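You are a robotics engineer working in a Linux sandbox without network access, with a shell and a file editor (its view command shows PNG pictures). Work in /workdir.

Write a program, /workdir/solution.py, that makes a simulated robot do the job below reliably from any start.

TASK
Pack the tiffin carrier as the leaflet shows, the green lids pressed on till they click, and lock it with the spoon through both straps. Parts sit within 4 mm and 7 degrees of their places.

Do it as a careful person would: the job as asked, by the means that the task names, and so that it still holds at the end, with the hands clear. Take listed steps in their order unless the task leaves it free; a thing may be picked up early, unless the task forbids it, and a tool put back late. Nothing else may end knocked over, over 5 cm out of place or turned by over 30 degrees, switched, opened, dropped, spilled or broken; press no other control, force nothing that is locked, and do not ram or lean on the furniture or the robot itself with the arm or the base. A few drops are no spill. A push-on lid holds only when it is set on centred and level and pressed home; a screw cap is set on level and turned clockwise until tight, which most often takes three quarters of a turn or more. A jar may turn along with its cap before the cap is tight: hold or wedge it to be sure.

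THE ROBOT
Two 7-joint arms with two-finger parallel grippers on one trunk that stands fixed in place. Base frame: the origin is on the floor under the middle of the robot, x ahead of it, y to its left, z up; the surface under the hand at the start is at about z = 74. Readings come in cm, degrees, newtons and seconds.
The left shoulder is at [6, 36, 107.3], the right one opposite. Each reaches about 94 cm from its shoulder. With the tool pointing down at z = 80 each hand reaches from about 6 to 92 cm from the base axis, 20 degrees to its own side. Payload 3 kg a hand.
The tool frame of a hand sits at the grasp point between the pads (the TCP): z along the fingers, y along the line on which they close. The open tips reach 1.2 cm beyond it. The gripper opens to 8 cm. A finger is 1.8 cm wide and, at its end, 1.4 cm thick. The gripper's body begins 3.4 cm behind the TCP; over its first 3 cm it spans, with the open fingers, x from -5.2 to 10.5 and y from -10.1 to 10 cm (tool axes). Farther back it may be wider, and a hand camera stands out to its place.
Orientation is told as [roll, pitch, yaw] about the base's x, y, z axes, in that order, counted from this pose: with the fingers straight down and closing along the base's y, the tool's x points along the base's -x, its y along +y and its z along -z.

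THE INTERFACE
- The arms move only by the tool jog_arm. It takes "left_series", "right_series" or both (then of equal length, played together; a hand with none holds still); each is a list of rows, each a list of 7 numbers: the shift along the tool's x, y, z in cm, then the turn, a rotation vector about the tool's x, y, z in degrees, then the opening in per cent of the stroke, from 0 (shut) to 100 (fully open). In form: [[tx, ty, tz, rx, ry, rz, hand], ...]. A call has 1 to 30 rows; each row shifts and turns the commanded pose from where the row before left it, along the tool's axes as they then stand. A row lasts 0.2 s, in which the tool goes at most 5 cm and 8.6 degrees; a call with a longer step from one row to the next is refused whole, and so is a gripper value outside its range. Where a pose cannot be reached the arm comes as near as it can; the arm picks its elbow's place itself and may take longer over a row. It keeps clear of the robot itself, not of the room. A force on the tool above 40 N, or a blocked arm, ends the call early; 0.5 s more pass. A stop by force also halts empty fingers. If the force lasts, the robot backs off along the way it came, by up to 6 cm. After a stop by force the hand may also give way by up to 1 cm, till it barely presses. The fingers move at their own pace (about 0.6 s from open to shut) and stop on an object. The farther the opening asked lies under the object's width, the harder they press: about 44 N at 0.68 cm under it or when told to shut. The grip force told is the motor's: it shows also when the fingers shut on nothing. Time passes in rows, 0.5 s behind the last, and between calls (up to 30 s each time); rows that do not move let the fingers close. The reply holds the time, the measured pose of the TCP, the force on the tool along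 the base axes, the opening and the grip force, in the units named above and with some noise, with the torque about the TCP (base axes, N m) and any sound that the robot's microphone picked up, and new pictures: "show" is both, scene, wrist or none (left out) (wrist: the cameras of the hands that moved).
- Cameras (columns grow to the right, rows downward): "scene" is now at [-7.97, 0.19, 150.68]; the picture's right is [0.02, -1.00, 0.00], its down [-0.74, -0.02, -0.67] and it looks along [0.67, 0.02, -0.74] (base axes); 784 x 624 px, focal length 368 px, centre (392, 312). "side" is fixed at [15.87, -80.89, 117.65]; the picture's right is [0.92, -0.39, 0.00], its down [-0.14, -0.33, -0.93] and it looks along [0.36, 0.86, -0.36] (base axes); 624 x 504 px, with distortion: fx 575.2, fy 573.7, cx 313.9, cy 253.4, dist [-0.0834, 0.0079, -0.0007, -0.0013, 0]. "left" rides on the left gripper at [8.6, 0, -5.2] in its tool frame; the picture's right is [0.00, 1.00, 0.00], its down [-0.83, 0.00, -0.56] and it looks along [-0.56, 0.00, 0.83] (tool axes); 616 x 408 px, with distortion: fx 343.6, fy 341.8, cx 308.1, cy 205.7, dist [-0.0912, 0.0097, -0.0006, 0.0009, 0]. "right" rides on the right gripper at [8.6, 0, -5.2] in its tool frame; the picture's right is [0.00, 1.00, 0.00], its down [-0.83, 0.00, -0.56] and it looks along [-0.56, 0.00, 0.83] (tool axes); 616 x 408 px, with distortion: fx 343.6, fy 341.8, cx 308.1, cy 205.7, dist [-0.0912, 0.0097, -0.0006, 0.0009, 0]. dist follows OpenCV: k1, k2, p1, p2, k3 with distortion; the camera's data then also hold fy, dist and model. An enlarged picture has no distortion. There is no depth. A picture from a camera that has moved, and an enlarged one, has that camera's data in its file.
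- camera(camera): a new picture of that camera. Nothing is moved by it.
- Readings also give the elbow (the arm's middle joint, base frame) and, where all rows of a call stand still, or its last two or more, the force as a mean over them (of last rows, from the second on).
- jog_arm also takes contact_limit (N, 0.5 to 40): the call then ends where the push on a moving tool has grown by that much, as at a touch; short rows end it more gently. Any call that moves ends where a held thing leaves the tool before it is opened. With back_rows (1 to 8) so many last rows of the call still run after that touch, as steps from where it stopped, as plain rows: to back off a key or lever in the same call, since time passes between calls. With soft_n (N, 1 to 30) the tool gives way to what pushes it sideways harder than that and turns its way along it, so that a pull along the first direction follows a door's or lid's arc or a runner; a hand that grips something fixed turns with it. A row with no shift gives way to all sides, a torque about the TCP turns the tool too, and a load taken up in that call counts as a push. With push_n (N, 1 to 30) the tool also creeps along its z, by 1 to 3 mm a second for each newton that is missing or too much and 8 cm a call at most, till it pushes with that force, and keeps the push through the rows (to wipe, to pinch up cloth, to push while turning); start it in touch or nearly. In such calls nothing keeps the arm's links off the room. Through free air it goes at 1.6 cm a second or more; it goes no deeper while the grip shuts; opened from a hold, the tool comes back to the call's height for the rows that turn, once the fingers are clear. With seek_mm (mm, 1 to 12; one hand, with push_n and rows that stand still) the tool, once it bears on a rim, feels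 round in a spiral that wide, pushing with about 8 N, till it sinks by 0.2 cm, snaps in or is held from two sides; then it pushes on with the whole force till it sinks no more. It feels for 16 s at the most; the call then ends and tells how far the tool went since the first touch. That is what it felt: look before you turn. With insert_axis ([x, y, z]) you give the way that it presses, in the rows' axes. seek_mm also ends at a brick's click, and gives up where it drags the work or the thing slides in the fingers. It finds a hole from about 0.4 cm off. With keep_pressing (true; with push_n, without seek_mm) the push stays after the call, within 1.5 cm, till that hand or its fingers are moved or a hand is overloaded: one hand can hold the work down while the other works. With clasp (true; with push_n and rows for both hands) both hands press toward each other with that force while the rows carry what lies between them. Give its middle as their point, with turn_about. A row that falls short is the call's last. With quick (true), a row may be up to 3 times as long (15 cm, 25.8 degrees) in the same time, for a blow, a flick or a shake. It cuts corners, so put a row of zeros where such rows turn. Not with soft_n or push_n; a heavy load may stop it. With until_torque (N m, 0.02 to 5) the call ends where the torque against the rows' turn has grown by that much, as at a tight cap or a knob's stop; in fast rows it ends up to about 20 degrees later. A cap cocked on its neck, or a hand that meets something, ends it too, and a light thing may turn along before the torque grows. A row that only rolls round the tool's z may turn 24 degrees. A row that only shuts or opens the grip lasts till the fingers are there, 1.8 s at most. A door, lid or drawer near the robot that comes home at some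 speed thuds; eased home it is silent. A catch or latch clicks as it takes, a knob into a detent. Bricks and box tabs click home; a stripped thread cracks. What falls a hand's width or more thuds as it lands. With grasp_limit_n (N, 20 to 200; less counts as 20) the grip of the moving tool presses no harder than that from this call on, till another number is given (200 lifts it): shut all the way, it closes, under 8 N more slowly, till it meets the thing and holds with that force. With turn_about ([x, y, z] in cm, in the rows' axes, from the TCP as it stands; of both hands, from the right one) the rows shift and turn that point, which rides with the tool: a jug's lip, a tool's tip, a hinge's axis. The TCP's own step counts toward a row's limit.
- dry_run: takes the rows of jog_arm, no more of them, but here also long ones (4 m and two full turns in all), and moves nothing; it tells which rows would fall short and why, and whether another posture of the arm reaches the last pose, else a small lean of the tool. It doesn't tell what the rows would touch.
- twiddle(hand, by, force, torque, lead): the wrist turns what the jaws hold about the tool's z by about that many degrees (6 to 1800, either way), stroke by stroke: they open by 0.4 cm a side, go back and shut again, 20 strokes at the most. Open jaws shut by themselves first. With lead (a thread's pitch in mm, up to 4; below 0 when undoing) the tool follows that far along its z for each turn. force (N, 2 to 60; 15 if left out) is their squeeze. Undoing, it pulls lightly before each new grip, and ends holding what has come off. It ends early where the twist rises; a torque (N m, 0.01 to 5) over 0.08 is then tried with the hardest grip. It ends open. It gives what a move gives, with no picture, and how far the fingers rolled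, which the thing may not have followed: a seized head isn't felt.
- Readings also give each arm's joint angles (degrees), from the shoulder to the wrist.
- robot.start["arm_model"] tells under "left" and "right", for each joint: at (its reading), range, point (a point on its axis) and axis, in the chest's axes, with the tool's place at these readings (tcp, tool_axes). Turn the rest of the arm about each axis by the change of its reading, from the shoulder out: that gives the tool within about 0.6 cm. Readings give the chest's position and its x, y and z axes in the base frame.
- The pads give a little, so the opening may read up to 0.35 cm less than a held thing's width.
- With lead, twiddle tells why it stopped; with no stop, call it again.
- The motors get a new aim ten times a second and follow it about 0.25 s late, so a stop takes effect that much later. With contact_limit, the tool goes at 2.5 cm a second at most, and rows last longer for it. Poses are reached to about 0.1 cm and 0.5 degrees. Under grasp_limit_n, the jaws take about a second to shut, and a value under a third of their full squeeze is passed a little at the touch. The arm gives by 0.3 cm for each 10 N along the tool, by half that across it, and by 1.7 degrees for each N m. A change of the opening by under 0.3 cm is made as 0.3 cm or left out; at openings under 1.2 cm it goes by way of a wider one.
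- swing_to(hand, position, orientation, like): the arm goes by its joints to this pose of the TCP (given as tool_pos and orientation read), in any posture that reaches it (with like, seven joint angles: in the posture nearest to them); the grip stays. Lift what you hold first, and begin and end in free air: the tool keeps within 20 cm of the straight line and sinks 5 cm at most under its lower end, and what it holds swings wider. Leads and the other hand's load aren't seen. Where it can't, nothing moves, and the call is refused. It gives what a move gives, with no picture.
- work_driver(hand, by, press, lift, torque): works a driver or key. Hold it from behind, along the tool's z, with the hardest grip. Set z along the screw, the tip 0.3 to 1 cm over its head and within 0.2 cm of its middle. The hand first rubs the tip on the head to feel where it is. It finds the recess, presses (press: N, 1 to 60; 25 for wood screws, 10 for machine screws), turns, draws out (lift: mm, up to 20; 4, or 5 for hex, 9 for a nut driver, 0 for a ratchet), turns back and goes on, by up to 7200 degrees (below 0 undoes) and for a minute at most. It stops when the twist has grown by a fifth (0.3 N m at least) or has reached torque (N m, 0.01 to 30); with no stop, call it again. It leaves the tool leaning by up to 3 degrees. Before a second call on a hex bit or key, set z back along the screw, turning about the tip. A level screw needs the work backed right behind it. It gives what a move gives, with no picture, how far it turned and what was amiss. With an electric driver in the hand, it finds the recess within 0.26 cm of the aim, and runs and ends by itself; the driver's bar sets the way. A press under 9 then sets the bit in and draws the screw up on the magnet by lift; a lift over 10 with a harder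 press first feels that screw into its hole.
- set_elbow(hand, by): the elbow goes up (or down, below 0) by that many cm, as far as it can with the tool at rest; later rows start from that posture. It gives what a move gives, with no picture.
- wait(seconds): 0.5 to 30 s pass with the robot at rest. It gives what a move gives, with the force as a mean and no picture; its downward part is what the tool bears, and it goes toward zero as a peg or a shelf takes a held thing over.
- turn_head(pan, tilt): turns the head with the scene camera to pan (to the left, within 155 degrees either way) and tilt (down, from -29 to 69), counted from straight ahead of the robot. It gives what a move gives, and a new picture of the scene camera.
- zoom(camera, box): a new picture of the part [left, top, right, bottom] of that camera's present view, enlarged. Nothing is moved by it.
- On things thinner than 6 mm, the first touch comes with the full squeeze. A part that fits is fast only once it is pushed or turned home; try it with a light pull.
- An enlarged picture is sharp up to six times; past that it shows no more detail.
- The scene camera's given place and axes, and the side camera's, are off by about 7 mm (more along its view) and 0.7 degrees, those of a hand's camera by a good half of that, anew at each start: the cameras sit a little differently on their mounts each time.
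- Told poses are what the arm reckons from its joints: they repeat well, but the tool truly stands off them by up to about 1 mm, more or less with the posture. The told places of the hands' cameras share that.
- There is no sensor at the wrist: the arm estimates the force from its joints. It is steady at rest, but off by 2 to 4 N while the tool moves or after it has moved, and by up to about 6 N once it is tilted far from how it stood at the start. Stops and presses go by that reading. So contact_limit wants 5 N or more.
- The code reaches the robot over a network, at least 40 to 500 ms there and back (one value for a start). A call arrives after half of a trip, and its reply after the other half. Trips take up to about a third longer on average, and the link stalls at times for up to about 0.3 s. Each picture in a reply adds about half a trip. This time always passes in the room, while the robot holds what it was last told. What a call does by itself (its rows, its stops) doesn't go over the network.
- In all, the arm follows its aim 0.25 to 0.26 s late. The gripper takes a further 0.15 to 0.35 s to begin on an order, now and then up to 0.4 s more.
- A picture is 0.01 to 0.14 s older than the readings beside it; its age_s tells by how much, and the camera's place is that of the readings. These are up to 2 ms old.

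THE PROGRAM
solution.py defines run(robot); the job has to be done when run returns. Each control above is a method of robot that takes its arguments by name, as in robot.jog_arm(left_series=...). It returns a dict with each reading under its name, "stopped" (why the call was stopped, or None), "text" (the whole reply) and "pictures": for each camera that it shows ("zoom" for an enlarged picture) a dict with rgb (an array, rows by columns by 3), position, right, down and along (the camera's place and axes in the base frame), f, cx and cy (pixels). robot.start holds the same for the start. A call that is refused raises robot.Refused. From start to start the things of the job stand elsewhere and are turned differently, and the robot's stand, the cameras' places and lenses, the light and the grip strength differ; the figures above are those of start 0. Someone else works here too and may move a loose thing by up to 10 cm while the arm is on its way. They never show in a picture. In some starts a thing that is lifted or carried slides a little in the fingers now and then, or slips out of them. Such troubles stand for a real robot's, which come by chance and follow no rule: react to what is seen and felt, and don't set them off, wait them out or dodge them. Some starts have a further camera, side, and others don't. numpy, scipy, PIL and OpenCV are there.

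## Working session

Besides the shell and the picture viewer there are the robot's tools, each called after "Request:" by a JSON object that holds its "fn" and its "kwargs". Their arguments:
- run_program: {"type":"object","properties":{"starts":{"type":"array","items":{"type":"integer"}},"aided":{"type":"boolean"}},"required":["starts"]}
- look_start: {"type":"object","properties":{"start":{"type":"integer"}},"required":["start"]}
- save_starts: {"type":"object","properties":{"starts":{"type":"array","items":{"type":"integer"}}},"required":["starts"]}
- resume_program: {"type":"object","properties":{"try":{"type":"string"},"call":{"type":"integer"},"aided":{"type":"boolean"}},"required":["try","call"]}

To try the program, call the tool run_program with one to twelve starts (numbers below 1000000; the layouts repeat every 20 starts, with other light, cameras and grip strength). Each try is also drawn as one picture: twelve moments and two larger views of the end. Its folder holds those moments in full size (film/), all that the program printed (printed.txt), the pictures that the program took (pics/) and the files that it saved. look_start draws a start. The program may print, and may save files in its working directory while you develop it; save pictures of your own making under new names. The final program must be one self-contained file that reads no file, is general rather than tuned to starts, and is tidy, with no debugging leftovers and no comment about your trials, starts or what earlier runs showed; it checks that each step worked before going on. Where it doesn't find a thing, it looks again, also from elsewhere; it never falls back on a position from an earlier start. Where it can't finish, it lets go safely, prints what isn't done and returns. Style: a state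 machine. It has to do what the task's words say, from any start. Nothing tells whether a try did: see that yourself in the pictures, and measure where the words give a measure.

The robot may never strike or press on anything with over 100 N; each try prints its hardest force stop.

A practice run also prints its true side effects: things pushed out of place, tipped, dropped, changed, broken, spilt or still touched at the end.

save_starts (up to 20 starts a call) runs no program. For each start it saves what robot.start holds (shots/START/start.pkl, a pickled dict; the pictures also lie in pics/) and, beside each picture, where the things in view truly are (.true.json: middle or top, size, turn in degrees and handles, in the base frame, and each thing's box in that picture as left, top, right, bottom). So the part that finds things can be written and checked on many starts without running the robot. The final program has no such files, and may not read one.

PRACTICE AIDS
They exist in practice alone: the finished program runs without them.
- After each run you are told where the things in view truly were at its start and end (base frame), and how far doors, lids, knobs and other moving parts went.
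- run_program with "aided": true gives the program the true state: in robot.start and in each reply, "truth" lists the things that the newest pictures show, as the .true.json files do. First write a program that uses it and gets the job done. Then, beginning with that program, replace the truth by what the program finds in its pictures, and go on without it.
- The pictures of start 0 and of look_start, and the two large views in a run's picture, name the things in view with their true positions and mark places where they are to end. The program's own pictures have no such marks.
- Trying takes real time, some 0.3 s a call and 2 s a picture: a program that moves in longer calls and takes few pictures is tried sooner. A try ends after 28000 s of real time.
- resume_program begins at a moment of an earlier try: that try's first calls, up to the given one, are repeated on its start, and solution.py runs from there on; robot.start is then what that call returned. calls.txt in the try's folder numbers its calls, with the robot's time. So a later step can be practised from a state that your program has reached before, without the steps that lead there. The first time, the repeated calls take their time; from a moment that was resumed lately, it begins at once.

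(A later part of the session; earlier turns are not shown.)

```bash
cd /workdir && cat src/p0_base.py src/p1_shapes.py
```

```text
"""Packs the tiffin carrier in the leaflet's order and locks it with the spoon.

Lengths are in cm and angles in degrees. A pose is a 4x4 matrix. A thing's own
frame has its origin under its middle, z up and x along its straps, ears or shaft.
"""
import collections
import itertools
from typing import NamedTuple

import cv2
import numpy as np
from scipy.spatial import ConvexHull, cKDTree
from scipy.spatial.transform import Rotation

TABLE = 74.0
TRAY_FLOOR = TABLE + 0.4
CRUISE = TABLE + 29.0


# ---------------------------------------------------------------- geometry

def shift(x=0.0, y=0.0, z=0.0):
    pose = np.eye(4)
    pose[:3, 3] = x, y, z
    return pose


def turn(x=0.0, y=0.0, z=0.0):
    """The pose of a rotation vector."""
    pose = np.eye(4)
    pose[:3, :3] = cv2.Rodrigues(np.radians([x, y, z]).astype(float))[0]
    return pose


def turn_of(pose):
    return Rotation.from_matrix(pose[:3, :3]).as_rotvec(degrees=True)


def inverse(pose):
    return np.linalg.inv(pose)


def apply(pose, points):
    return np.asarray(points, float) @ pose[:3, :3].T + pose[:3, 3]


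def unit(vectors):
    return vectors / (np.linalg.norm(vectors, axis=-1, keepdims=True) + 1e-12)


def wrap(angle):
    return (angle + 180.0) % 360.0 - 180.0


def yaw_of(pose):
    """The part of a pose's rotation that is about the vertical."""
    return np.degrees(np.arctan2(pose[1, 0] - pose[0, 1], pose[0, 0] + pose[1, 1]))


def tilt_of(pose):
    return np.degrees(np.arccos(np.clip(pose[2, 2], -1.0, 1.0)))


def upright(position, yaw=0.0):
    return shift(*position) @ turn(z=yaw)


def gap(a, b):
    """The horizontal distance between two poses."""
    return float(np.linalg.norm(a[:2, 3] - b[:2, 3]))


DOWN = np.diag([-1.0, 1.0, -1.0, 1.0])


def hand_pose(position, yaw=0.0, lean=0.0, roll=0.0):
    """Fingers down and camera towards yaw; lean raises the camera's side."""
    return upright(position, yaw) @ turn(x=roll) @ turn(y=lean) @ DOWN


LENS = np.array([[0.0, -0.8275, -0.5615, 8.6], [1.0, 0.0, 0.0, 0.0],
                 [0.0, -0.5615, 0.8275, -5.2], [0.0, 0.0, 0.0, 1.0]])


def look_pose(target, distance, heading, slope):
    """The hand pose whose camera faces heading and looks down on target by slope."""
    pose = hand_pose((0, 0, 0), heading, slope - 55.84)
    pose[:3, 3] = np.asarray(target) - apply(pose @ LENS, (0, 0, distance))
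    return pose


def raised(pose, z):
    """The pose at another height."""
    return shift(z=z - pose[2, 3]) @ pose


# ---------------------------------------------------------------- the parts' shapes

def circle(radius, z, x=0.0, count=48):
    angles = (np.arange(count) + 0.5) * 2 * np.pi / count
    return np.c_[x + radius * np.cos(angles), radius * np.sin(angles), np.full(count, z)]


def barrel(*profile):
    """The corners of a solid of revolution, from (radius, z) pairs."""
    return np.vstack([circle(radius, z) for radius, z in profile])


def box(xs, ys, zs):
    return np.array(list(itertools.product(xs, ys, zs)), float)


def oblong(xs, ys, z):
    return np.array([(xs[i], ys[j], z) for i, j in ((0, 0), (1, 0), (1, 1), (0, 1))], float)


def both_ends(*point_sets):
    return [np.array(points) * (s, s, 1) for points in point_sets for s in (1, -1)]


def along(loop, step):
    """Evenly spread points on a closed loop of corners, and the loop's direction at each."""
    loop = np.asarray(loop, float)
    sides = np.roll(loop, -1, axis=0) - loop
    lengths = np.linalg.norm(sides, axis=1)
    ends = np.cumsum(lengths)
    count = max(int(ends[-1] / step), 8)
    marks = (np.arange(count) + 0.5) * ends[-1] / count
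    side = np.searchsorted(ends, marks)
    left = ((ends[side] - marks) / lengths[side])[:, None]
    return loop[side] + (1 - left) * sides[side], unit(sides[side])


def planes(corners):
    return np.unique(ConvexHull(corners).equations.round(5), axis=0)


def fence(loop):
    """Points on the wall that hangs down from a level loop."""
    top = along(loop, 0.35)[0]
    return np.vstack([top - (0, 0, drop) for drop in np.arange(0.0, top[0, 2], 0.7)])


def pillar(corners):
    """Points on the upright prism around a convex solid."""
    loop = corners[ConvexHull(corners[:, :2]).vertices]
    loop[:, 2] = corners[:, 2].max()
    middle = loop.mean(axis=0)
    tops = [along(middle + part * (loop - middle), 0.9)[0] for part in (0.25, 0.5, 0.75)]
    return np.vstack([fence(loop), *tops])


def disc(colour, radius, z):
    inside = np.vstack([circle(0.75 * radius, z, count=12), circle(0.45 * radius, z, count=6)])
    return colour, inside, circle(radius + 1.0, z, count=16)


class Shape:
    """What a part looks like and the room that it takes.

    loops: sharp edges. outlined: convex solids whose silhouette shows. solids: other convex
    solids. tube: (radius, height) of an open wall. blob: a colour, points that have it and
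    points around that don't. spots: further (colour, points) pairs.
    period: the turn after which it looks the same, 0 if it is round.
    """

    def __init__(self, loops=(), outlined=(), solids=(), tube=None, blob=None, spots=(), period=0,
                 room=None):
        self.loops, self.outlined, self.tube = loops, outlined, tube
        self.blob, self.spots, self.period = blob, spots, period
        solids = [*outlined, *solids]
        self.hulls = [planes(corners) for corners in solids]
        if room is None:
            room = [pillar(corners) for corners in solids]
            if tube:
                room += [fence(circle(tube[0] - wall, tube[1])) for wall in (0.0, 0.22)]
        self.take_room(room)

    def take_room(self, clouds):
        self.room = np.vstack(clouds)
        self.middle = (self.room.min(axis=0) + self.room.max(axis=0)) / 2
        self.radius = np.linalg.norm(self.room - self.middle, axis=1).max()

    def edges(self, eye, step):
        """Points and directions of the edges as seen from eye, all in the part's frame."""
        loops = list(self.loops)
        for corners in self.outlined:
            ahead = unit(corners.mean(axis=0) - eye)
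            across = np.linalg.svd(ahead[None])[2][1:]
            flat = (corners - eye) @ across.T / ((corners - eye) @ ahead)[:, None]
            loops.append(corners[cv2.convexHull(np.float32(flat), returnPoints=False)[:, 0]])
        points, directions = zip(*(along(loop, step) for loop in loops))
        return np.vstack(points), np.vstack(directions)

    def hides(self, points, eye):
        """Which of the points it hides from eye, all in the part's frame."""
        rays = unit(eye - points)
        starts = points + 0.2 * rays
        hidden = np.zeros(len(points), bool)
        ahead = np.maximum(((self.middle - starts) * rays).sum(axis=1), 0.0)[:, None]
        near = np.linalg.norm(starts + ahead * rays - self.middle, axis=1) < self.radius
        if not near.any():
            return hidden
        starts, rays = starts[near], rays[near]
        for hull in self.hulls:
            outside = starts @ hull[:, :3].T + hull[:, 3] + 0.02
            rate = rays @ hull[:, :3].T + 1e-9
            enter = np.where(rate < 0, -outside / rate, 0.0).max(axis=1)
            leave = np.where(rate > 0, -outside / rate, 1e9).min(axis=1)
            hidden[near] |= leave > np.maximum(enter, 0.0)
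        if self.tube:
            a = (rays[:, :2] ** 2).sum(axis=1) + 1e-9
            b = (starts[:, :2] * rays[:, :2]).sum(axis=1)
            root = b * b - a * ((starts[:, :2] ** 2).sum(axis=1) - (self.tube[0] - 0.1) ** 2)
            for sign in (-1, 1):
                way = (-b + sign * np.sqrt(np.abs(root))) / a
                z = starts[:, 2] + way * rays[:, 2]
                hidden[near] |= (root > 0) & (way > 0) & (z > 0) & (z < self.tube[1] + 0.05)
        return hidden


STRAP = 5.85
SHOULDER = 16.8
STRAP_TOP = 18.7
HOLE = (17.1, 17.73)
SEAT = 2.55
BAR = 4.95


def frame_shape():
    thick = (STRAP - 0.15, STRAP + 0.15)
    strap = np.vstack([box(thick, (-1.175, 1.175), (1.0, 16.55)),
                       box(thick, (-1.05, 1.05), (SHOULDER,))])
    tongue = np.vstack([box(thick, (-0.875, 0.875), (SHOULDER, 18.05)),
                        box((STRAP - 0.1, STRAP + 0.1), (-0.5, 0.5), (STRAP_TOP,))])
    holes = [oblong((-0.53, 0.53), HOLE, x)[:, (2, 0, 1)] for x in thick]
    tip = oblong((STRAP - 0.1, STRAP + 0.1), (-0.5, 0.5), STRAP_TOP)
    return Shape(loops=[circle(5.55, 0.95), *both_ends(tip, *holes)],
                 outlined=both_ends(strap, tongue), tube=(5.55, 0.9), period=180,
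                 blob=disc("steel", 5.55, 0.9),
                 room=[fence(circle(5.55, 0.95)),
                       *map(fence, both_ends(tip, oblong(thick, (-0.875, 0.875), 18.05),
                                             oblong(thick, (-1.175, 1.175), SHOULDER)))])


def tin_shape(filling):
    tops = [oblong((5.35, 6.67), ys, 4.6) for ys in ((1.31, 1.66), (-1.66, -1.31))]
    ears = [np.vstack([top, top - (0, 0, 2.0)]) for top in tops]
    loops = [circle(5.5, 5.2), circle(5.3, 5.2), *both_ends(*tops)]
    if filling == "steel":
        loops += both_ends(circle(2.22, 1.1, SEAT), circle(2.46, 1.1, SEAT))
    return Shape(loops=loops, solids=[*both_ends(*ears), barrel((5.3, 0.0), (5.3, 0.55))],
                 tube=(5.5, 5.2), period=180, blob=disc(filling, 5.5, 5.2))


def handle_shape():
    bar = barrel((0.5, -4.0), (0.76, -3.75), (0.76, 3.75), (0.5, 4.0))[:, (2, 0, 1)] + (0, 0, BAR)
    return Shape(loops=[oblong((-6.9, 6.9), (-1.6, 1.6), 0.3),
                        *both_ends(oblong((STRAP - 0.25, STRAP + 0.25), (-0.97, 0.97), 0.3))],
                 outlined=[bar], solids=[box((-6.9, 6.9), (-1.6, 1.6), (0.0, 0.3))], period=180,
                 blob=("black", circle(0.3, BAR, count=6), circle(2.0, BAR, count=16)),
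                 spots=[("black", box((-3, -1.5, 1.5, 3), (0,), (BAR,)))])


SPOON_TIP = np.array([17.3, 0.0, 0.6])


def spoon_shape():
    """Its origin is under the bowl, and its x points to the tip."""
    side = np.array([(2.15, 0.4, 0.72), (SPOON_TIP[0] - 0.8, 0.4, 0.72), (SPOON_TIP[0], 0.2, 0.72)])
    shaft = np.vstack([side, side[::-1] * (1, -1, 1)])
    bowl = barrel((1.0, 0.73), (0.7, 0.3), (0.25, 0.0)) * (2.18, 1.57, 1)
    return Shape(loops=[shaft], outlined=[bowl, np.vstack([shaft, shaft - (0, 0, 0.25)])],
                 period=360, blob=disc("steel", 1.9, 0.7),
                 spots=[("steel", box((4, 7, 10, 13, 16), (0,), (0.7,)))])


def tray_shape(length):
    def rim(inset, z):
        corner = circle(1.8 - inset, z, count=24)
        return corner + np.sign(corner) * (length / 2 - 1.8, 14.2, 0)

    return Shape(outlined=[np.vstack([rim(0.0, 1.4), rim(0.0, 1.0), rim(0.5, 0.0)])], period=180,
                 blob=("red", along(rim(1.2, 0.6), 3.0)[0], along(rim(-1.5, 0.6), 3.0)[0]),
                 room=[fence(rim(0.0, 1.4)), fence(rim(0.6, 1.4))])


def leaflet_shape():
    front = np.array([(-21, -9.65, 0), (21, -9.65, 0), (21, 4.4, 26.5), (-21, 4.4, 26.5)], float)
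    levels = [oblong((-21, 21), (14.05 * part - 9.65, 9.65), 26.5 * part)
              for part in np.linspace(0, 1, 24)]
    marks = np.linspace(-19.5, 19.5, 14)
    return Shape(loops=[front], solids=[np.vstack([front, front[:2] * (1, -1, 1)])], period=360,
                 blob=("paper", box(marks, (-8.8,), (1.6,)),
                       np.vstack([box(marks, (-12,), (0,)), box((-23, 23), (-9, -8, -7), (2,))])),
                 room=[along(level, 1.0)[0] for level in levels])


SHAPES = {
    "leaflet": leaflet_shape(),
    "tin tray": tray_shape(33.0),
    "lunch tray": tray_shape(31.0),
    "frame": frame_shape(),
    "rice tin": tin_shape("yellow"),
    "empty tin": tin_shape("steel"),
    "inner plate": Shape(loops=[circle(4.95, 0.3)],
                         solids=[barrel((4.95, 0), (4.95, 0.3)), barrel((0.83, 0.3), (0.83, 1.6))],
                         blob=disc("steel", 4.95, 0.3), spots=[("steel", circle(0.3, 1.2, count=4))]),
    "tiffin lid": Shape(loops=[circle(5.55, 0.85)],
                        outlined=[barrel((1.14, 1.1), (1.14, 2.4), (1.0, 2.55))],
                        solids=[barrel((5.55, 0), (5.55, 0.85))],
                        blob=disc("steel", 5.55, 0.9), spots=[("black", circle(0.5, 1.8, count=4))]),
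    "chutney pot": Shape(loops=[circle(2.0, 2.6), circle(1.87, 2.6)],
                         solids=[barrel((2.0, 0), (2.0, 2.6))],
                         blob=disc("lime", 1.9, 2.6)),
    "green lid": Shape(outlined=[barrel((2.29, 0), (2.29, 1.1))],
                       blob=disc("green", 2.3, 0.8)),
    "idli": Shape(outlined=[barrel((1.2, 0), (1.92, 0.4), (2.25, 1.15), (1.9, 1.8), (1.0, 2.2))],
                  blob=disc("white", 2.25, 1.4)),
    "handle": handle_shape(),
    "spoon": spoon_shape(),
}
TRAYS = ("lunch tray", "tin tray")
FIXTURES = ("leaflet", *TRAYS)


class Thing:
    def __init__(self, name, pose, shape=None):
        self.name, self.pose = name, pose
        self.shape = shape or SHAPES[name]

    def at(self, pose):
        return Thing(self.name, pose, self.shape)

    @property
    def room(self):
        return apply(self.pose, self.shape.room)

    def hides(self, points, eye):
        back = inverse(self.pose)
        return self.shape.hides(apply(back, points), apply(back, eye))


class Stack(Shape):
    """The frame and what is packed in it, as one shape; the parts' poses are in its frame."""

    def __init__(self, parts):
        self.parts, self.spots, self.period = parts, (), 180
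        self.take_room([part.room for part in parts])
        top = [part for part in parts if part.shape.radius > 5 and part.name != "handle"][-1]
        colour, inside, around = top.shape.blob
        self.blob = colour, apply(top.pose, inside), apply(top.pose, around)

    def edges(self, eye, step):
        points, directions = [], []
        for part in self.parts:
            own = part.shape.edges(apply(inverse(part.pose), eye), step)
            points.append(apply(part.pose, own[0]))
            directions.append(own[1] @ part.pose[:3, :3].T)
        return np.vstack(points), np.vstack(directions)

    def hides(self, points, eye):
        return np.any([part.hides(points, eye) for part in self.parts], axis=0)


# ---------------------------------------------------------------- the hand's shape

def prism(*levels):
    """A convex solid in the tool's frame, from (distance behind the TCP, xs, ys) levels."""
    return np.vstack([box(xs, ys, (-back,)) for back, xs, ys in levels])


def slab(outline, half_width):
    return np.vstack([box((x,), (-half_width, half_width), (-back,)) for x, back in outline])


def solid_shape(solids):
    return Shape(solids=solids, room=solids)


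PALM = solid_shape([
    prism((3.4, (-2.0, 2.0), (-10.3, 10.2)), (8.5, (-3.16, 3.16), (-10.4, 10.2)),
          (12.6, (-3.16, 3.16), (-10.4, 10.2))),
    box((-5.25, -2.8), (-1.75, 1.75), (-4.4, -8.2)),
    slab([(8.0, 6.83), (8.4, 7.77), (3.2, 9.77), (2.8, 8.83)], 0.5),
    slab([(11.1, 6.8), (9.3, 8.15), (7.55, 6.2), (9.4, 4.8)], 1.35),
    np.vstack([circle(4.5, -10.9, count=16), circle(4.5, -26.0, count=16)]),
    box((-4.3, 4.3), (-10.0, 0.0), (-10.9, -15.5))])
FINGER = solid_shape([
    box((-0.9, 0.9), (0.0, 1.4), (1.2, -0.6)),
    prism((0.6, (-0.9, 0.9), (0.8, 1.4)), (2.3, (-1.05, 1.05), (1.2, 2.56)),
          (3.4, (-1.05, 1.05), (1.2, 2.58)))])


def fingers(hand, width):
    return [Thing("finger", hand @ turn(z=side) @ shift(y=width / 2), FINGER) for side in (0, 180)]


def clearance(hand, width, points, enough=3.0):
    """How far the hand stays from the points."""
    points = points[np.linalg.norm(points - apply(hand, (0, 0, -8)), axis=1) < 17 + enough]
    least = enough
    for part in (Thing("palm", hand, PALM), *fingers(hand, width)):
        local = apply(inverse(part.pose), points)
        local = local[np.linalg.norm(local - part.shape.middle, axis=1) < part.shape.radius + enough]
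        for hull in part.shape.hulls:
            least = (local @ hull[:, :3].T + hull[:, 3]).max(axis=1).min(initial=least)
    return least
```

```bash
cd /workdir && ls runs/ runs/015_start0 && head -120 runs/015_start0/log.txt | cut -c1-220; ls runs/015_start0/pics | head -40
```

```text
runs/:
002_start0
003_start0
004_start0
005_start0
006_start0
007_start0
008_start0
009_start0
010_start0
011_start0
011_start1
011_start3
012_start0
012_start1
012_start3
013_start25
013_start27
013_start28
013_start34
013_start36
013_start37
013_start38
013_start39
014_start0
015_start0
015_start1

runs/015_start0:
calls.txt
film
film.png
fits.pkl
log.txt
pics
printed.txt
solution.py
#0 t=0 cpu=0 SURVEY rice tin
   find leaflet ['[83.0,6.5] '] [(0.42), (0.42), (0.42), (0.27)]
   find lunch tray ['[52.0,-24.2] '] [(0.42), (0.42), (0.4), (0.36)]
   find tin tray [] [(0.32), (0.18), (0.17), (0.15)]
   find rice tin ['[43.0,21.1] err[-3.04,0.02,-0.0] yaw0.8 Ttilt0'] [(0.73), (0.67), (0.67), (0.15)]
   find tiffin lid ['[59.1,38.5] err[-3.83,-0.61,-0.01] yaw Ttilt0'] [(0.57), (0.02)]
   find chutney pot ['[47.4,-21.3] err[-2.85,0.85,-0.0] yaw Ttilt0', '[47.4,-14.0] err[-2.91,0.71,-0.0] yaw Ttilt0'] [(0.75), (0.73), (0.72), (0.72)]
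   find green lid ['[54.9,-14.0] err[-3.19,0.74,-0.0] yaw Ttilt0', '[69.2,-22.6] err[-4.33,1.26,0.4] yaw Ttilt0'] [(0.64), (0.62), (0.44), (0.42)]
   find empty tin ['[60.0,20.7] err[-3.88,-0.09,-0.0] yaw0.6 Ttilt0', '[43.7,36.9] err[-3.15,-0.59,-0.0] yaw0.6 Ttilt0'] [(0.63), (0.62), (0.61), (0.27)]
   find carrier ['[58.5,0.5] err[-3.24,0.47,-0.0] yaw2.8 Ttilt0'] [(0.42), (0.42), (0.4), (0.12)]
   find inner plate ['[60.9,-33.2] err[-3.1,1.26,-0.0] yaw Ttilt0'] [(0.56), (0.55), (0.51), (0.44)]
   find handle ['[62.4,-18.1] err[-3.41,0.75,-0.0] yaw0.4 Ttilt0'] [(0.56), (0.53), (0.49), (0.48)]
   find spoon ['[40.8,-32.4] err[-2.54,0.9,-0.0] yaw0.4 Ttilt0'] [(0.78), (0.78), (0.25), (0.11)]
   find idli ['[49.0,-28.7] err[-2.8,0.99,-0.0] yaw Ttilt0', '[49.0,-36.1] err[-2.75,1.14,-0.0] yaw Ttilt0'] [(0.75), (0.74), (0.73), (0.72)]
#6 t=8 cpu=10 CALIBRATE rice tin
   loc 009_left rice tin L0.80 q0.80 n316 d [-0.15,-0.21,-0.38] -1.2 err[0.09,0.18,-0.38] yaw-0.4 Ttilt0 
   loc 009_left tiffin lid L0.86 q0.86 n121 d [0.74,0.58,-0.39] 0.0 err[0.24,-0.03,-0.39] yaw Ttilt0 
   loc 009_left empty tin L0.68 q0.68 n498 d [0.03,0.6,-0.38] -0.7 err[0.04,0.02,-0.39] yaw-0.1 Ttilt0 
   loc 009_left empty tin L0.59 q0.59 n434 d [0.78,-0.04,-0.38] -1.0 err[0.26,0.18,-0.38] yaw-0.4 Ttilt0 
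   loc 022_right chutney pot L0.70 q0.70 n91 d [-0.48,0.37,0.0] -0.0 err[-0.0,-0.44,0.0] yaw Ttilt0 
   loc 022_right chutney pot L0.74 q0.74 n93 d [-0.39,0.49,0.0] 0.0 err[0.03,-0.48,-0.0] yaw Ttilt0 
   loc 022_right green lid L0.71 q0.71 n61 d [-0.08,0.43,-0.0] 0.0 err[0.06,-0.49,-0.0] yaw Ttilt0 
   loc 022_right green lid L0.56 q0.56 n49 d [1.1,-0.22,-0.4] 0.0 err[0.11,-0.62,0.0] yaw Ttilt0 
   loc 022_right inner plate L0.71 q0.71 n95 d [-0.27,-0.17,0.02] -0.0 err[-0.04,-0.58,0.02] yaw Ttilt0 
   loc 022_right handle L0.58 q0.79 n194 d [-0.36,0.12,0.01] -0.8 err[0.03,-0.56,0.01] yaw-0.3 Ttilt0 
   loc 022_right spoon L0.87 q0.87 n267 d [0.33,0.92,0.0] -0.8 err[-0.02,-0.44,0.0] yaw-0.4 Ttilt0 
   loc 022_right idli L0.70 q0.70 n49 d [-0.6,0.23,0.0] 0.0 err[-0.06,-0.45,0.0] yaw Ttilt0 
   loc 022_right idli L0.73 q0.73 n50 d [-0.68,0.03,0.0] 0.0 err[-0.1,-0.49,0.0] yaw Ttilt0 
#31 t=81 cpu=11 SURVEY rice tin
   find leaflet ['[86.7,6.7] '] [(0.63), (0.63), (0.33), (0.33)]
   find lunch tray ['[54.6,-25.6] '] [(0.74), (0.74), (0.74), (0.41)]
   find tin tray ['[53.8,28.6] '] [(0.53), (0.53), (0.23), (0.21)]
   find rice tin ['[45.9,21.0] err[-0.09,-0.05,-0.0] yaw0.0 Ttilt0'] [(0.78), (0.75), (0.15), (0.14)]
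   find tiffin lid ['[62.4,38.8] err[-0.51,-0.32,-0.0] yaw Ttilt0'] [(0.88), (0.08), (0.08), (0.06)]
   find chutney pot ['[50.3,-22.3] err[0.02,-0.08,-0.0] yaw Ttilt0', '[50.3,-14.7] err[-0.02,-0.04,-0.0] yaw Ttilt0'] [(0.79), (0.79), (0.78), (0.76)]
   find green lid ['[58.0,-14.7] err[-0.1,-0.04,-0.0] yaw Ttilt0', '[72.8,-23.7] err[-0.72,0.18,0.4] yaw Ttilt0'] [(0.73), (0.73), (0.49), (0.49)]
   find empty tin ['[46.6,37.3] err[-0.21,-0.19,0.0] yaw0.4 Ttilt0', '[63.4,20.7] err[-0.5,-0.14,0.0] yaw0.7 Ttilt0'] [(0.66), (0.64), (0.64), (0.26)]
   find carrier ['[61.5,0.0] err[-0.22,0.01,-0.01] yaw0.1 Ttilt0'] [(0.61), (0.58), (0.14), (0.12)]
   find inner plate ['[64.0,-34.5] err[-0.04,-0.02,0.0] yaw Ttilt0'] [(0.87), (0.87), (0.43), (0.42)]
   find handle ['[65.7,-18.9] err[-0.1,-0.02,0.0] yaw0.4 Ttilt0'] [(0.65), (0.65), (0.64), (0.64)]
   find spoon ['[43.5,-33.6] err[0.16,-0.23,0.0] yaw0.3 Ttilt0'] [(0.82), (0.82), (0.11), (0.11)]
   find idli ['[51.9,-37.3] err[0.13,-0.13,0.0] yaw Ttilt0', '[51.9,-29.8] err[0.1,-0.1,0.0] yaw Ttilt0'] [(0.76), (0.76), (0.76), (0.75)]
#36 t=89 cpu=25 CHOOSE rice tin
   plan left take 0.0 put 0.2 [45.9,21.0,74.4] yaw -93 place [0.0,0.0,0.4] 0
#36 t=89 cpu=26 APPROACH rice tin
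   loc 038_left rice tin L0.74 q0.74 n276 d [-0.02,-0.07,-0.02] 0.1 err[-0.02,-0.08,-0.02] yaw0.2 Ttilt0 
   loc 041_left rice tin L0.56 q0.56 n485 d [0.18,0.06,-0.08] -0.9 err[-0.07,0.1,-0.1] yaw-0.7 Ttilt0 
#41 t=117 cpu=26 GRASP rice tin
   feel 0.03 miss 0.07 F [0.9, 0.4, 0.9]
   grip 0.0 0.34 43.9 F [0.9, 0.6, 1.1]
#47 t=130 cpu=26 LIFT rice tin
#48 t=132 cpu=26 CARRY rice tin
   free ['050_left'] rice tin L0.71 d [0.23,-0.01,-0.32] [0.1,0.2,0.6] err[0.01,-0.25,-0.39] yaw-0.6 Ttilt0
   loc 050_left carrier L0.53 q0.61 n515 d [0.06,0.06,-0.01] -0.2 err[-0.15,-0.03,-0.02] yaw-0.1 Ttilt0 
#50 t=136 cpu=26 ALIGN rice tin
   free ['056_left'] rice tin L0.73 d [0.03,-0.0,-0.05] [0.1,-0.1,0.1] err[-0.02,-0.25,-0.44] yaw0.1 Ttilt0
   loc 056_left carrier L0.67 q0.67 n323 d [0.11,0.15,0.0] 0.3 err[0.03,-0.1,-0.02] yaw0.2 Ttilt0 
#59 t=151 cpu=26 LOWER rice tin
   feel -0.03 miss 0.08 F [0.7, 0.2, -2.1]
   feel -0.03 miss 0.04 F [-0.4, 0.7, -2.7]
#63 t=166 cpu=26 RELEASE rice tin
   grip 1.6 1.56 0.1 F [0.5, 1.0, 0.3]
#66 t=174 cpu=26 INSPECT rice tin
   loc 068_left carrier L0.23 q0.57 n403 d [-0.2,-0.07,0.01] 0.1 err[-0.09,-0.02,-0.02] yaw0.3 Ttilt0 NOT FOUND
   find carrier [] [(0.27), (0.22), (0.13), (0.1)]
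   free ['068_left'] rice tin L0.84 d [-0.15,0.0,-0.35] [-0.1,0.4,-0.2] err[-0.11,-0.05,-0.37] yaw0.0 Ttilt0
#68 t=177 cpu=28 CHOOSE inner plate
   plan right take 0.0 put 3.1 [64.0,-34.5,74.4] yaw 90 place [-0.25,-0.03,3.2] 30
#68 t=177 cpu=28 APPROACH inner plate
   loc 071_right inner plate L0.87 q0.87 n105 d [0.01,-0.05,0.01] -0.0 err[-0.04,-0.07,0.01] yaw Ttilt0 
   loc 071_right green lid L0.56 q0.56 n47 d [0.7,-0.38,-0.4] -0.0 err[-0.02,-0.2,-0.0] yaw Ttilt0 
   loc 071_right idli L0.71 q0.71 n46 d [-0.15,0.2,0.0] 0.0 err[-0.02,0.06,0.0] yaw Ttilt0 
   loc 071_right idli L0.74 q0.74 n51 d [-0.05,0.14,0.0] -0.0 err[0.04,0.04,0.0] yaw Ttilt0 
   loc 074_right inner plate L0.90 q0.90 n216 d [0.05,0.02,-0.08] 0.0 err[0.01,-0.05,-0.07] yaw Ttilt0 
#74 t=195 cpu=29 GRASP inner plate
   feel 0.07 miss 0.07 F [0.8, -0.8, 3.3]
   grip 0.0 1.63 43.7 F [0.4, -0.4, 4.1]
#79 t=206 cpu=29 LIFT inner plate
#80 t=209 cpu=29 CARRY inner plate
   travel miss 0.35 [66.0,10.0,103.0] [36.0,44.0,3.0,59.0,-4.0,77.0,84.0]
   free ['082_right'] inner plate L0.60 d [0.2,-0.07,-0.12] [-0.0,0.1,0.0] err[0.19,-0.17,-0.14] yaw Ttilt0
   loc 082_right carrier L0.49 q0.59 n625 d [-0.18,0.16,0.02] -0.6 err[0.13,0.02,0.0] yaw-0.4 Ttilt0 
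#82 t=215 cpu=29 ALIGN inner plate
   free ['088_right'] inner plate L0.67 d [-0.02,-0.01,0.0] [0.0,0.0,0.0] err[0.07,-0.19,-0.13] yaw Ttilt0
   loc 088_right carrier L0.48 q0.52 n536 d [0.27,0.12,-0.01] 0.9 err[0.32,-0.21,-0.0] yaw0.5 Ttilt0 
   free ['092_right'] inner plate L0.68 d [0.01,-0.02,0.02] [0.1,0.0,0.0] err[0.13,-0.18,-0.1] yaw Ttilt0
   loc 092_right carrier L0.51 q0.54 n578 d [0.01,-0.01,-0.01] -0.3 err[0.31,-0.22,-0.01] yaw0.2 Ttilt0 
#94 t=235 cpu=29 LOWER inner plate
   feel -0.01 miss 0.07 F [-1.2, -0.6, 2.2]
   free ['097_right'] inner plate L0.80 d [-0.12,0.07,0.01] [-0.5,-0.2,0.0] err[0.13,-0.0,-0.11] yaw Ttilt0
   loc 097_right carrier L0.22 q0.54 n672 d [-0.04,-0.02,-0.06] 0.3 err[0.28,-0.19,-0.06] yaw0.5 Ttilt0 NOT FOUND
   find carrier [] []
#97 t=244 cpu=30 UNJAM inner plate
#98 t=251 cpu=30 ALIGN inner plate
   free ['102_right'] inner plate L0.65 d [0.1,-0.04,-0.0] [0.1,0.0,0.0] err[0.1,-0.19,-0.15] yaw Ttilt0
   loc 102_right carrier L0.50 q0.53 n584 d [-0.03,0.01,0.0] 0.2 err[0.31,-0.19,-0.01] yaw0.4 Ttilt0 
#105 t=261 cpu=30 LOWER inner plate
   feel 0.04 miss 0.10 F [-1.5, -0.2, 2.0]
   free ['108_right'] inner plate L0.79 d [-0.17,0.05,-0.0] [-0.5,0.1,0.0] err[0.08,0.02,-0.17] yaw Ttilt0
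   loc 108_right carrier L0.21 q0.52 n694 d [-0.01,-0.04,-0.08] 0.0 err[0.27,-0.19,-0.09] yaw0.5 Ttilt0 NOT FOUND
   find carrier [] []
#108 t=270 cpu=30 UNJAM inner plate
#109 t=277 cpu=30 ALIGN inner plate
   free ['113_right'] inner plate L0.68 d [0.16,-0.05,-0.02] [0.1,0.1,-0.0] err[0.07,-0.17,-0.1] yaw Ttilt0
   loc 113_right carrier L0.50 q0.53 n603 d [0.0,-0.01,-0.01] -0.2 err[0.3,-0.19,-0.01] yaw0.3 Ttilt0 
#115 t=286 cpu=30 LOWER inner plate
   feel 0.02 miss 0.06 F [-0.3, -0.1, 1.8]
   free ['118_right'] inner plate L0.78 d [-0.12,0.06,0.03] [-0.6,0.1,-0.0] err[0.05,0.02,-0.06] yaw Ttilt0
   loc 118_right carrier L0.21 q0.52 n714 d [-0.01,-0.01,-0.07] 0.1 err[0.29,-0.19,-0.08] yaw0.4 Ttilt0 NOT FOUND
   find carrier [] []
#118 t=295 cpu=30 UNJAM inner plate
#119 t=302 cpu=30 ALIGN inner plate
   free ['121_right'] inner plate L0.68 d [0.1,-0.07,-0.06] [0.1,0.1,0.0] err[0.09,-0.15,-0.18] yaw Ttilt0
   loc 121_right carrier L0.50 q0.54 n573 d [-0.0,0.0,0.0] 0.0 err[0.3,-0.19,-0.01] yaw0.3 Ttilt0 
#122 t=306 cpu=30 LOWER inner plate
   feel -0.04 miss 0.07 F [-0.3, -0.7, 1.6]
   free ['125_right'] inner plate L0.79 d [-0.11,0.1,0.06] [-0.5,0.1,0.0] err[0.11,0.01,-0.1] yaw Ttilt0
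   loc 125_right carrier L0.21 q0.54 n664 d [0.01,0.01,-0.07] 0.2 err[0.31,-0.2,-0.09] yaw0.5 Ttilt0 NOT FOUND
   find carrier [] []
#125 t=315 cpu=31 UNJAM inner plate
000_left.json
000_left.png
000_right.json
000_right.png
000_scene.json
000_scene.png
000_side.json
000_side.png
004_scene.json
004_scene.png
005_zoom.json
005_zoom.png
006_zoom.json
006_zoom.png
007_zoom.json
007_zoom.png
011_left.json
011_left.png
015_left.json
015_left.png
019_left.json
019_left.png
023_left.json
023_left.png
029_right.json
029_right.png
033_right.json
033_right.png
037_right.json
037_right.png
041_right.json
041_right.png
044_scene.json
044_scene.png
045_zoom.json
045_zoom.png
046_zoom.json
046_zoom.png
047_zoom.json
047_zoom.png
```

View /workdir/runs/015_start0/film.png

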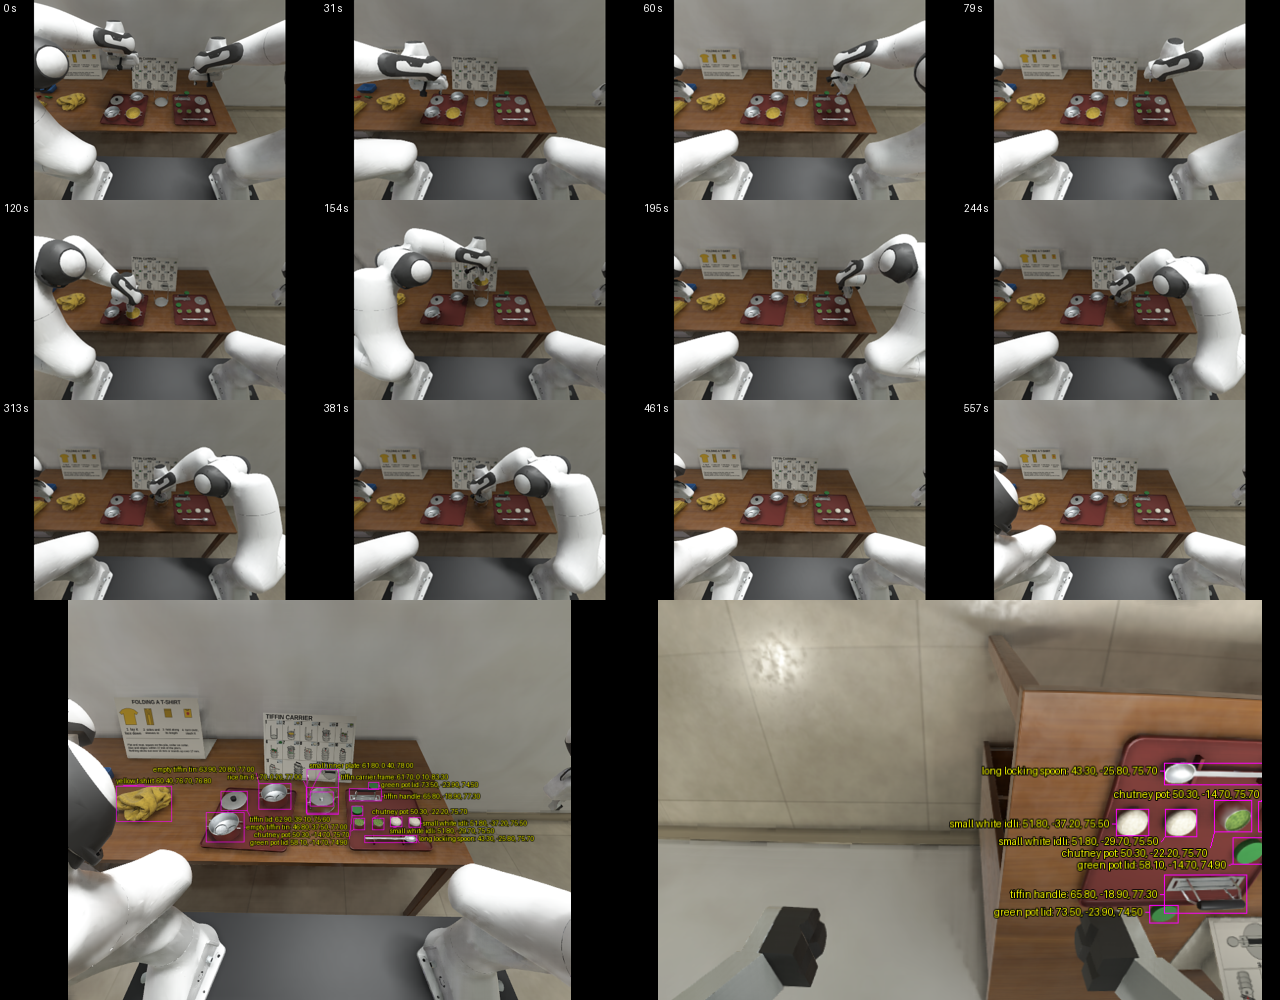

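```bash
cd /workdir && head -30 runs/015_start0/calls.txt | cut -c1-160; cat runs/015_start0/pics/011_left.json | head -40; cat runs/015_start0/printed.txt | head
```

```text
1 4.3 s jog_arm
2 8.2 s jog_arm
3 8.7 s camera
4 9.4 s zoom
5 10.1 s zoom
6 10.8 s zoom
7 24.0 s jog_arm
8 25.9 s jog_arm
9 26.4 s camera
10 30.8 s jog_arm
11 32.5 s jog_arm
12 33.0 s camera
13 37.7 s jog_arm
14 39.6 s jog_arm
15 40.1 s camera
16 44.5 s jog_arm
17 46.5 s jog_arm
18 46.9 s camera
19 54.2 s jog_arm
20 58.4 s jog_arm
21 60.4 s jog_arm
22 60.9 s camera
23 65.3 s jog_arm
24 67.1 s jog_arm
25 67.5 s camera
26 72.4 s jog_arm
27 74.5 s jog_arm
28 74.9 s camera
29 79.3 s jog_arm
30 81.3 s jog_arm
{"position": [50.24, 21.6, 105.41], "right": [-0.9892, 0.1469, -0.0029], "down": [0.1407, 0.9534, 0.267], "along": [0.042, 0.2637, -0.9637], "f": 343.6, "cx": 308.1, "cy": 205.7, "fy": 341.8, "dist": [-0.0912, 0.0097, -0.0006, 0.0009, 0], "model": "radial", "age_s": 0.023}unjam inner plate #97; unjam inner plate #108; align inner plate #109; lower inner plate #115; unjam inner plate #118; align inner plate #119; lower inner plate #122; unjam inner plate #125; align inner plate #126; lower inner plate #130; unjam inner plate #133; align inner plate #134; lower inner plate #139; unjam inner plate #142; align inner plate #143; lower inner plate #148; unjam inner plate #151; align inner plate #152; lower inner plate #159; search empty tin #172; give_up empty tin #216; Not done: empty tin, chutney pot, chutney pot, green lid, green lid, empty tin, idli, idli, tiffin lid, handle, spoon
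t=557 cpu=65 calls=217
```

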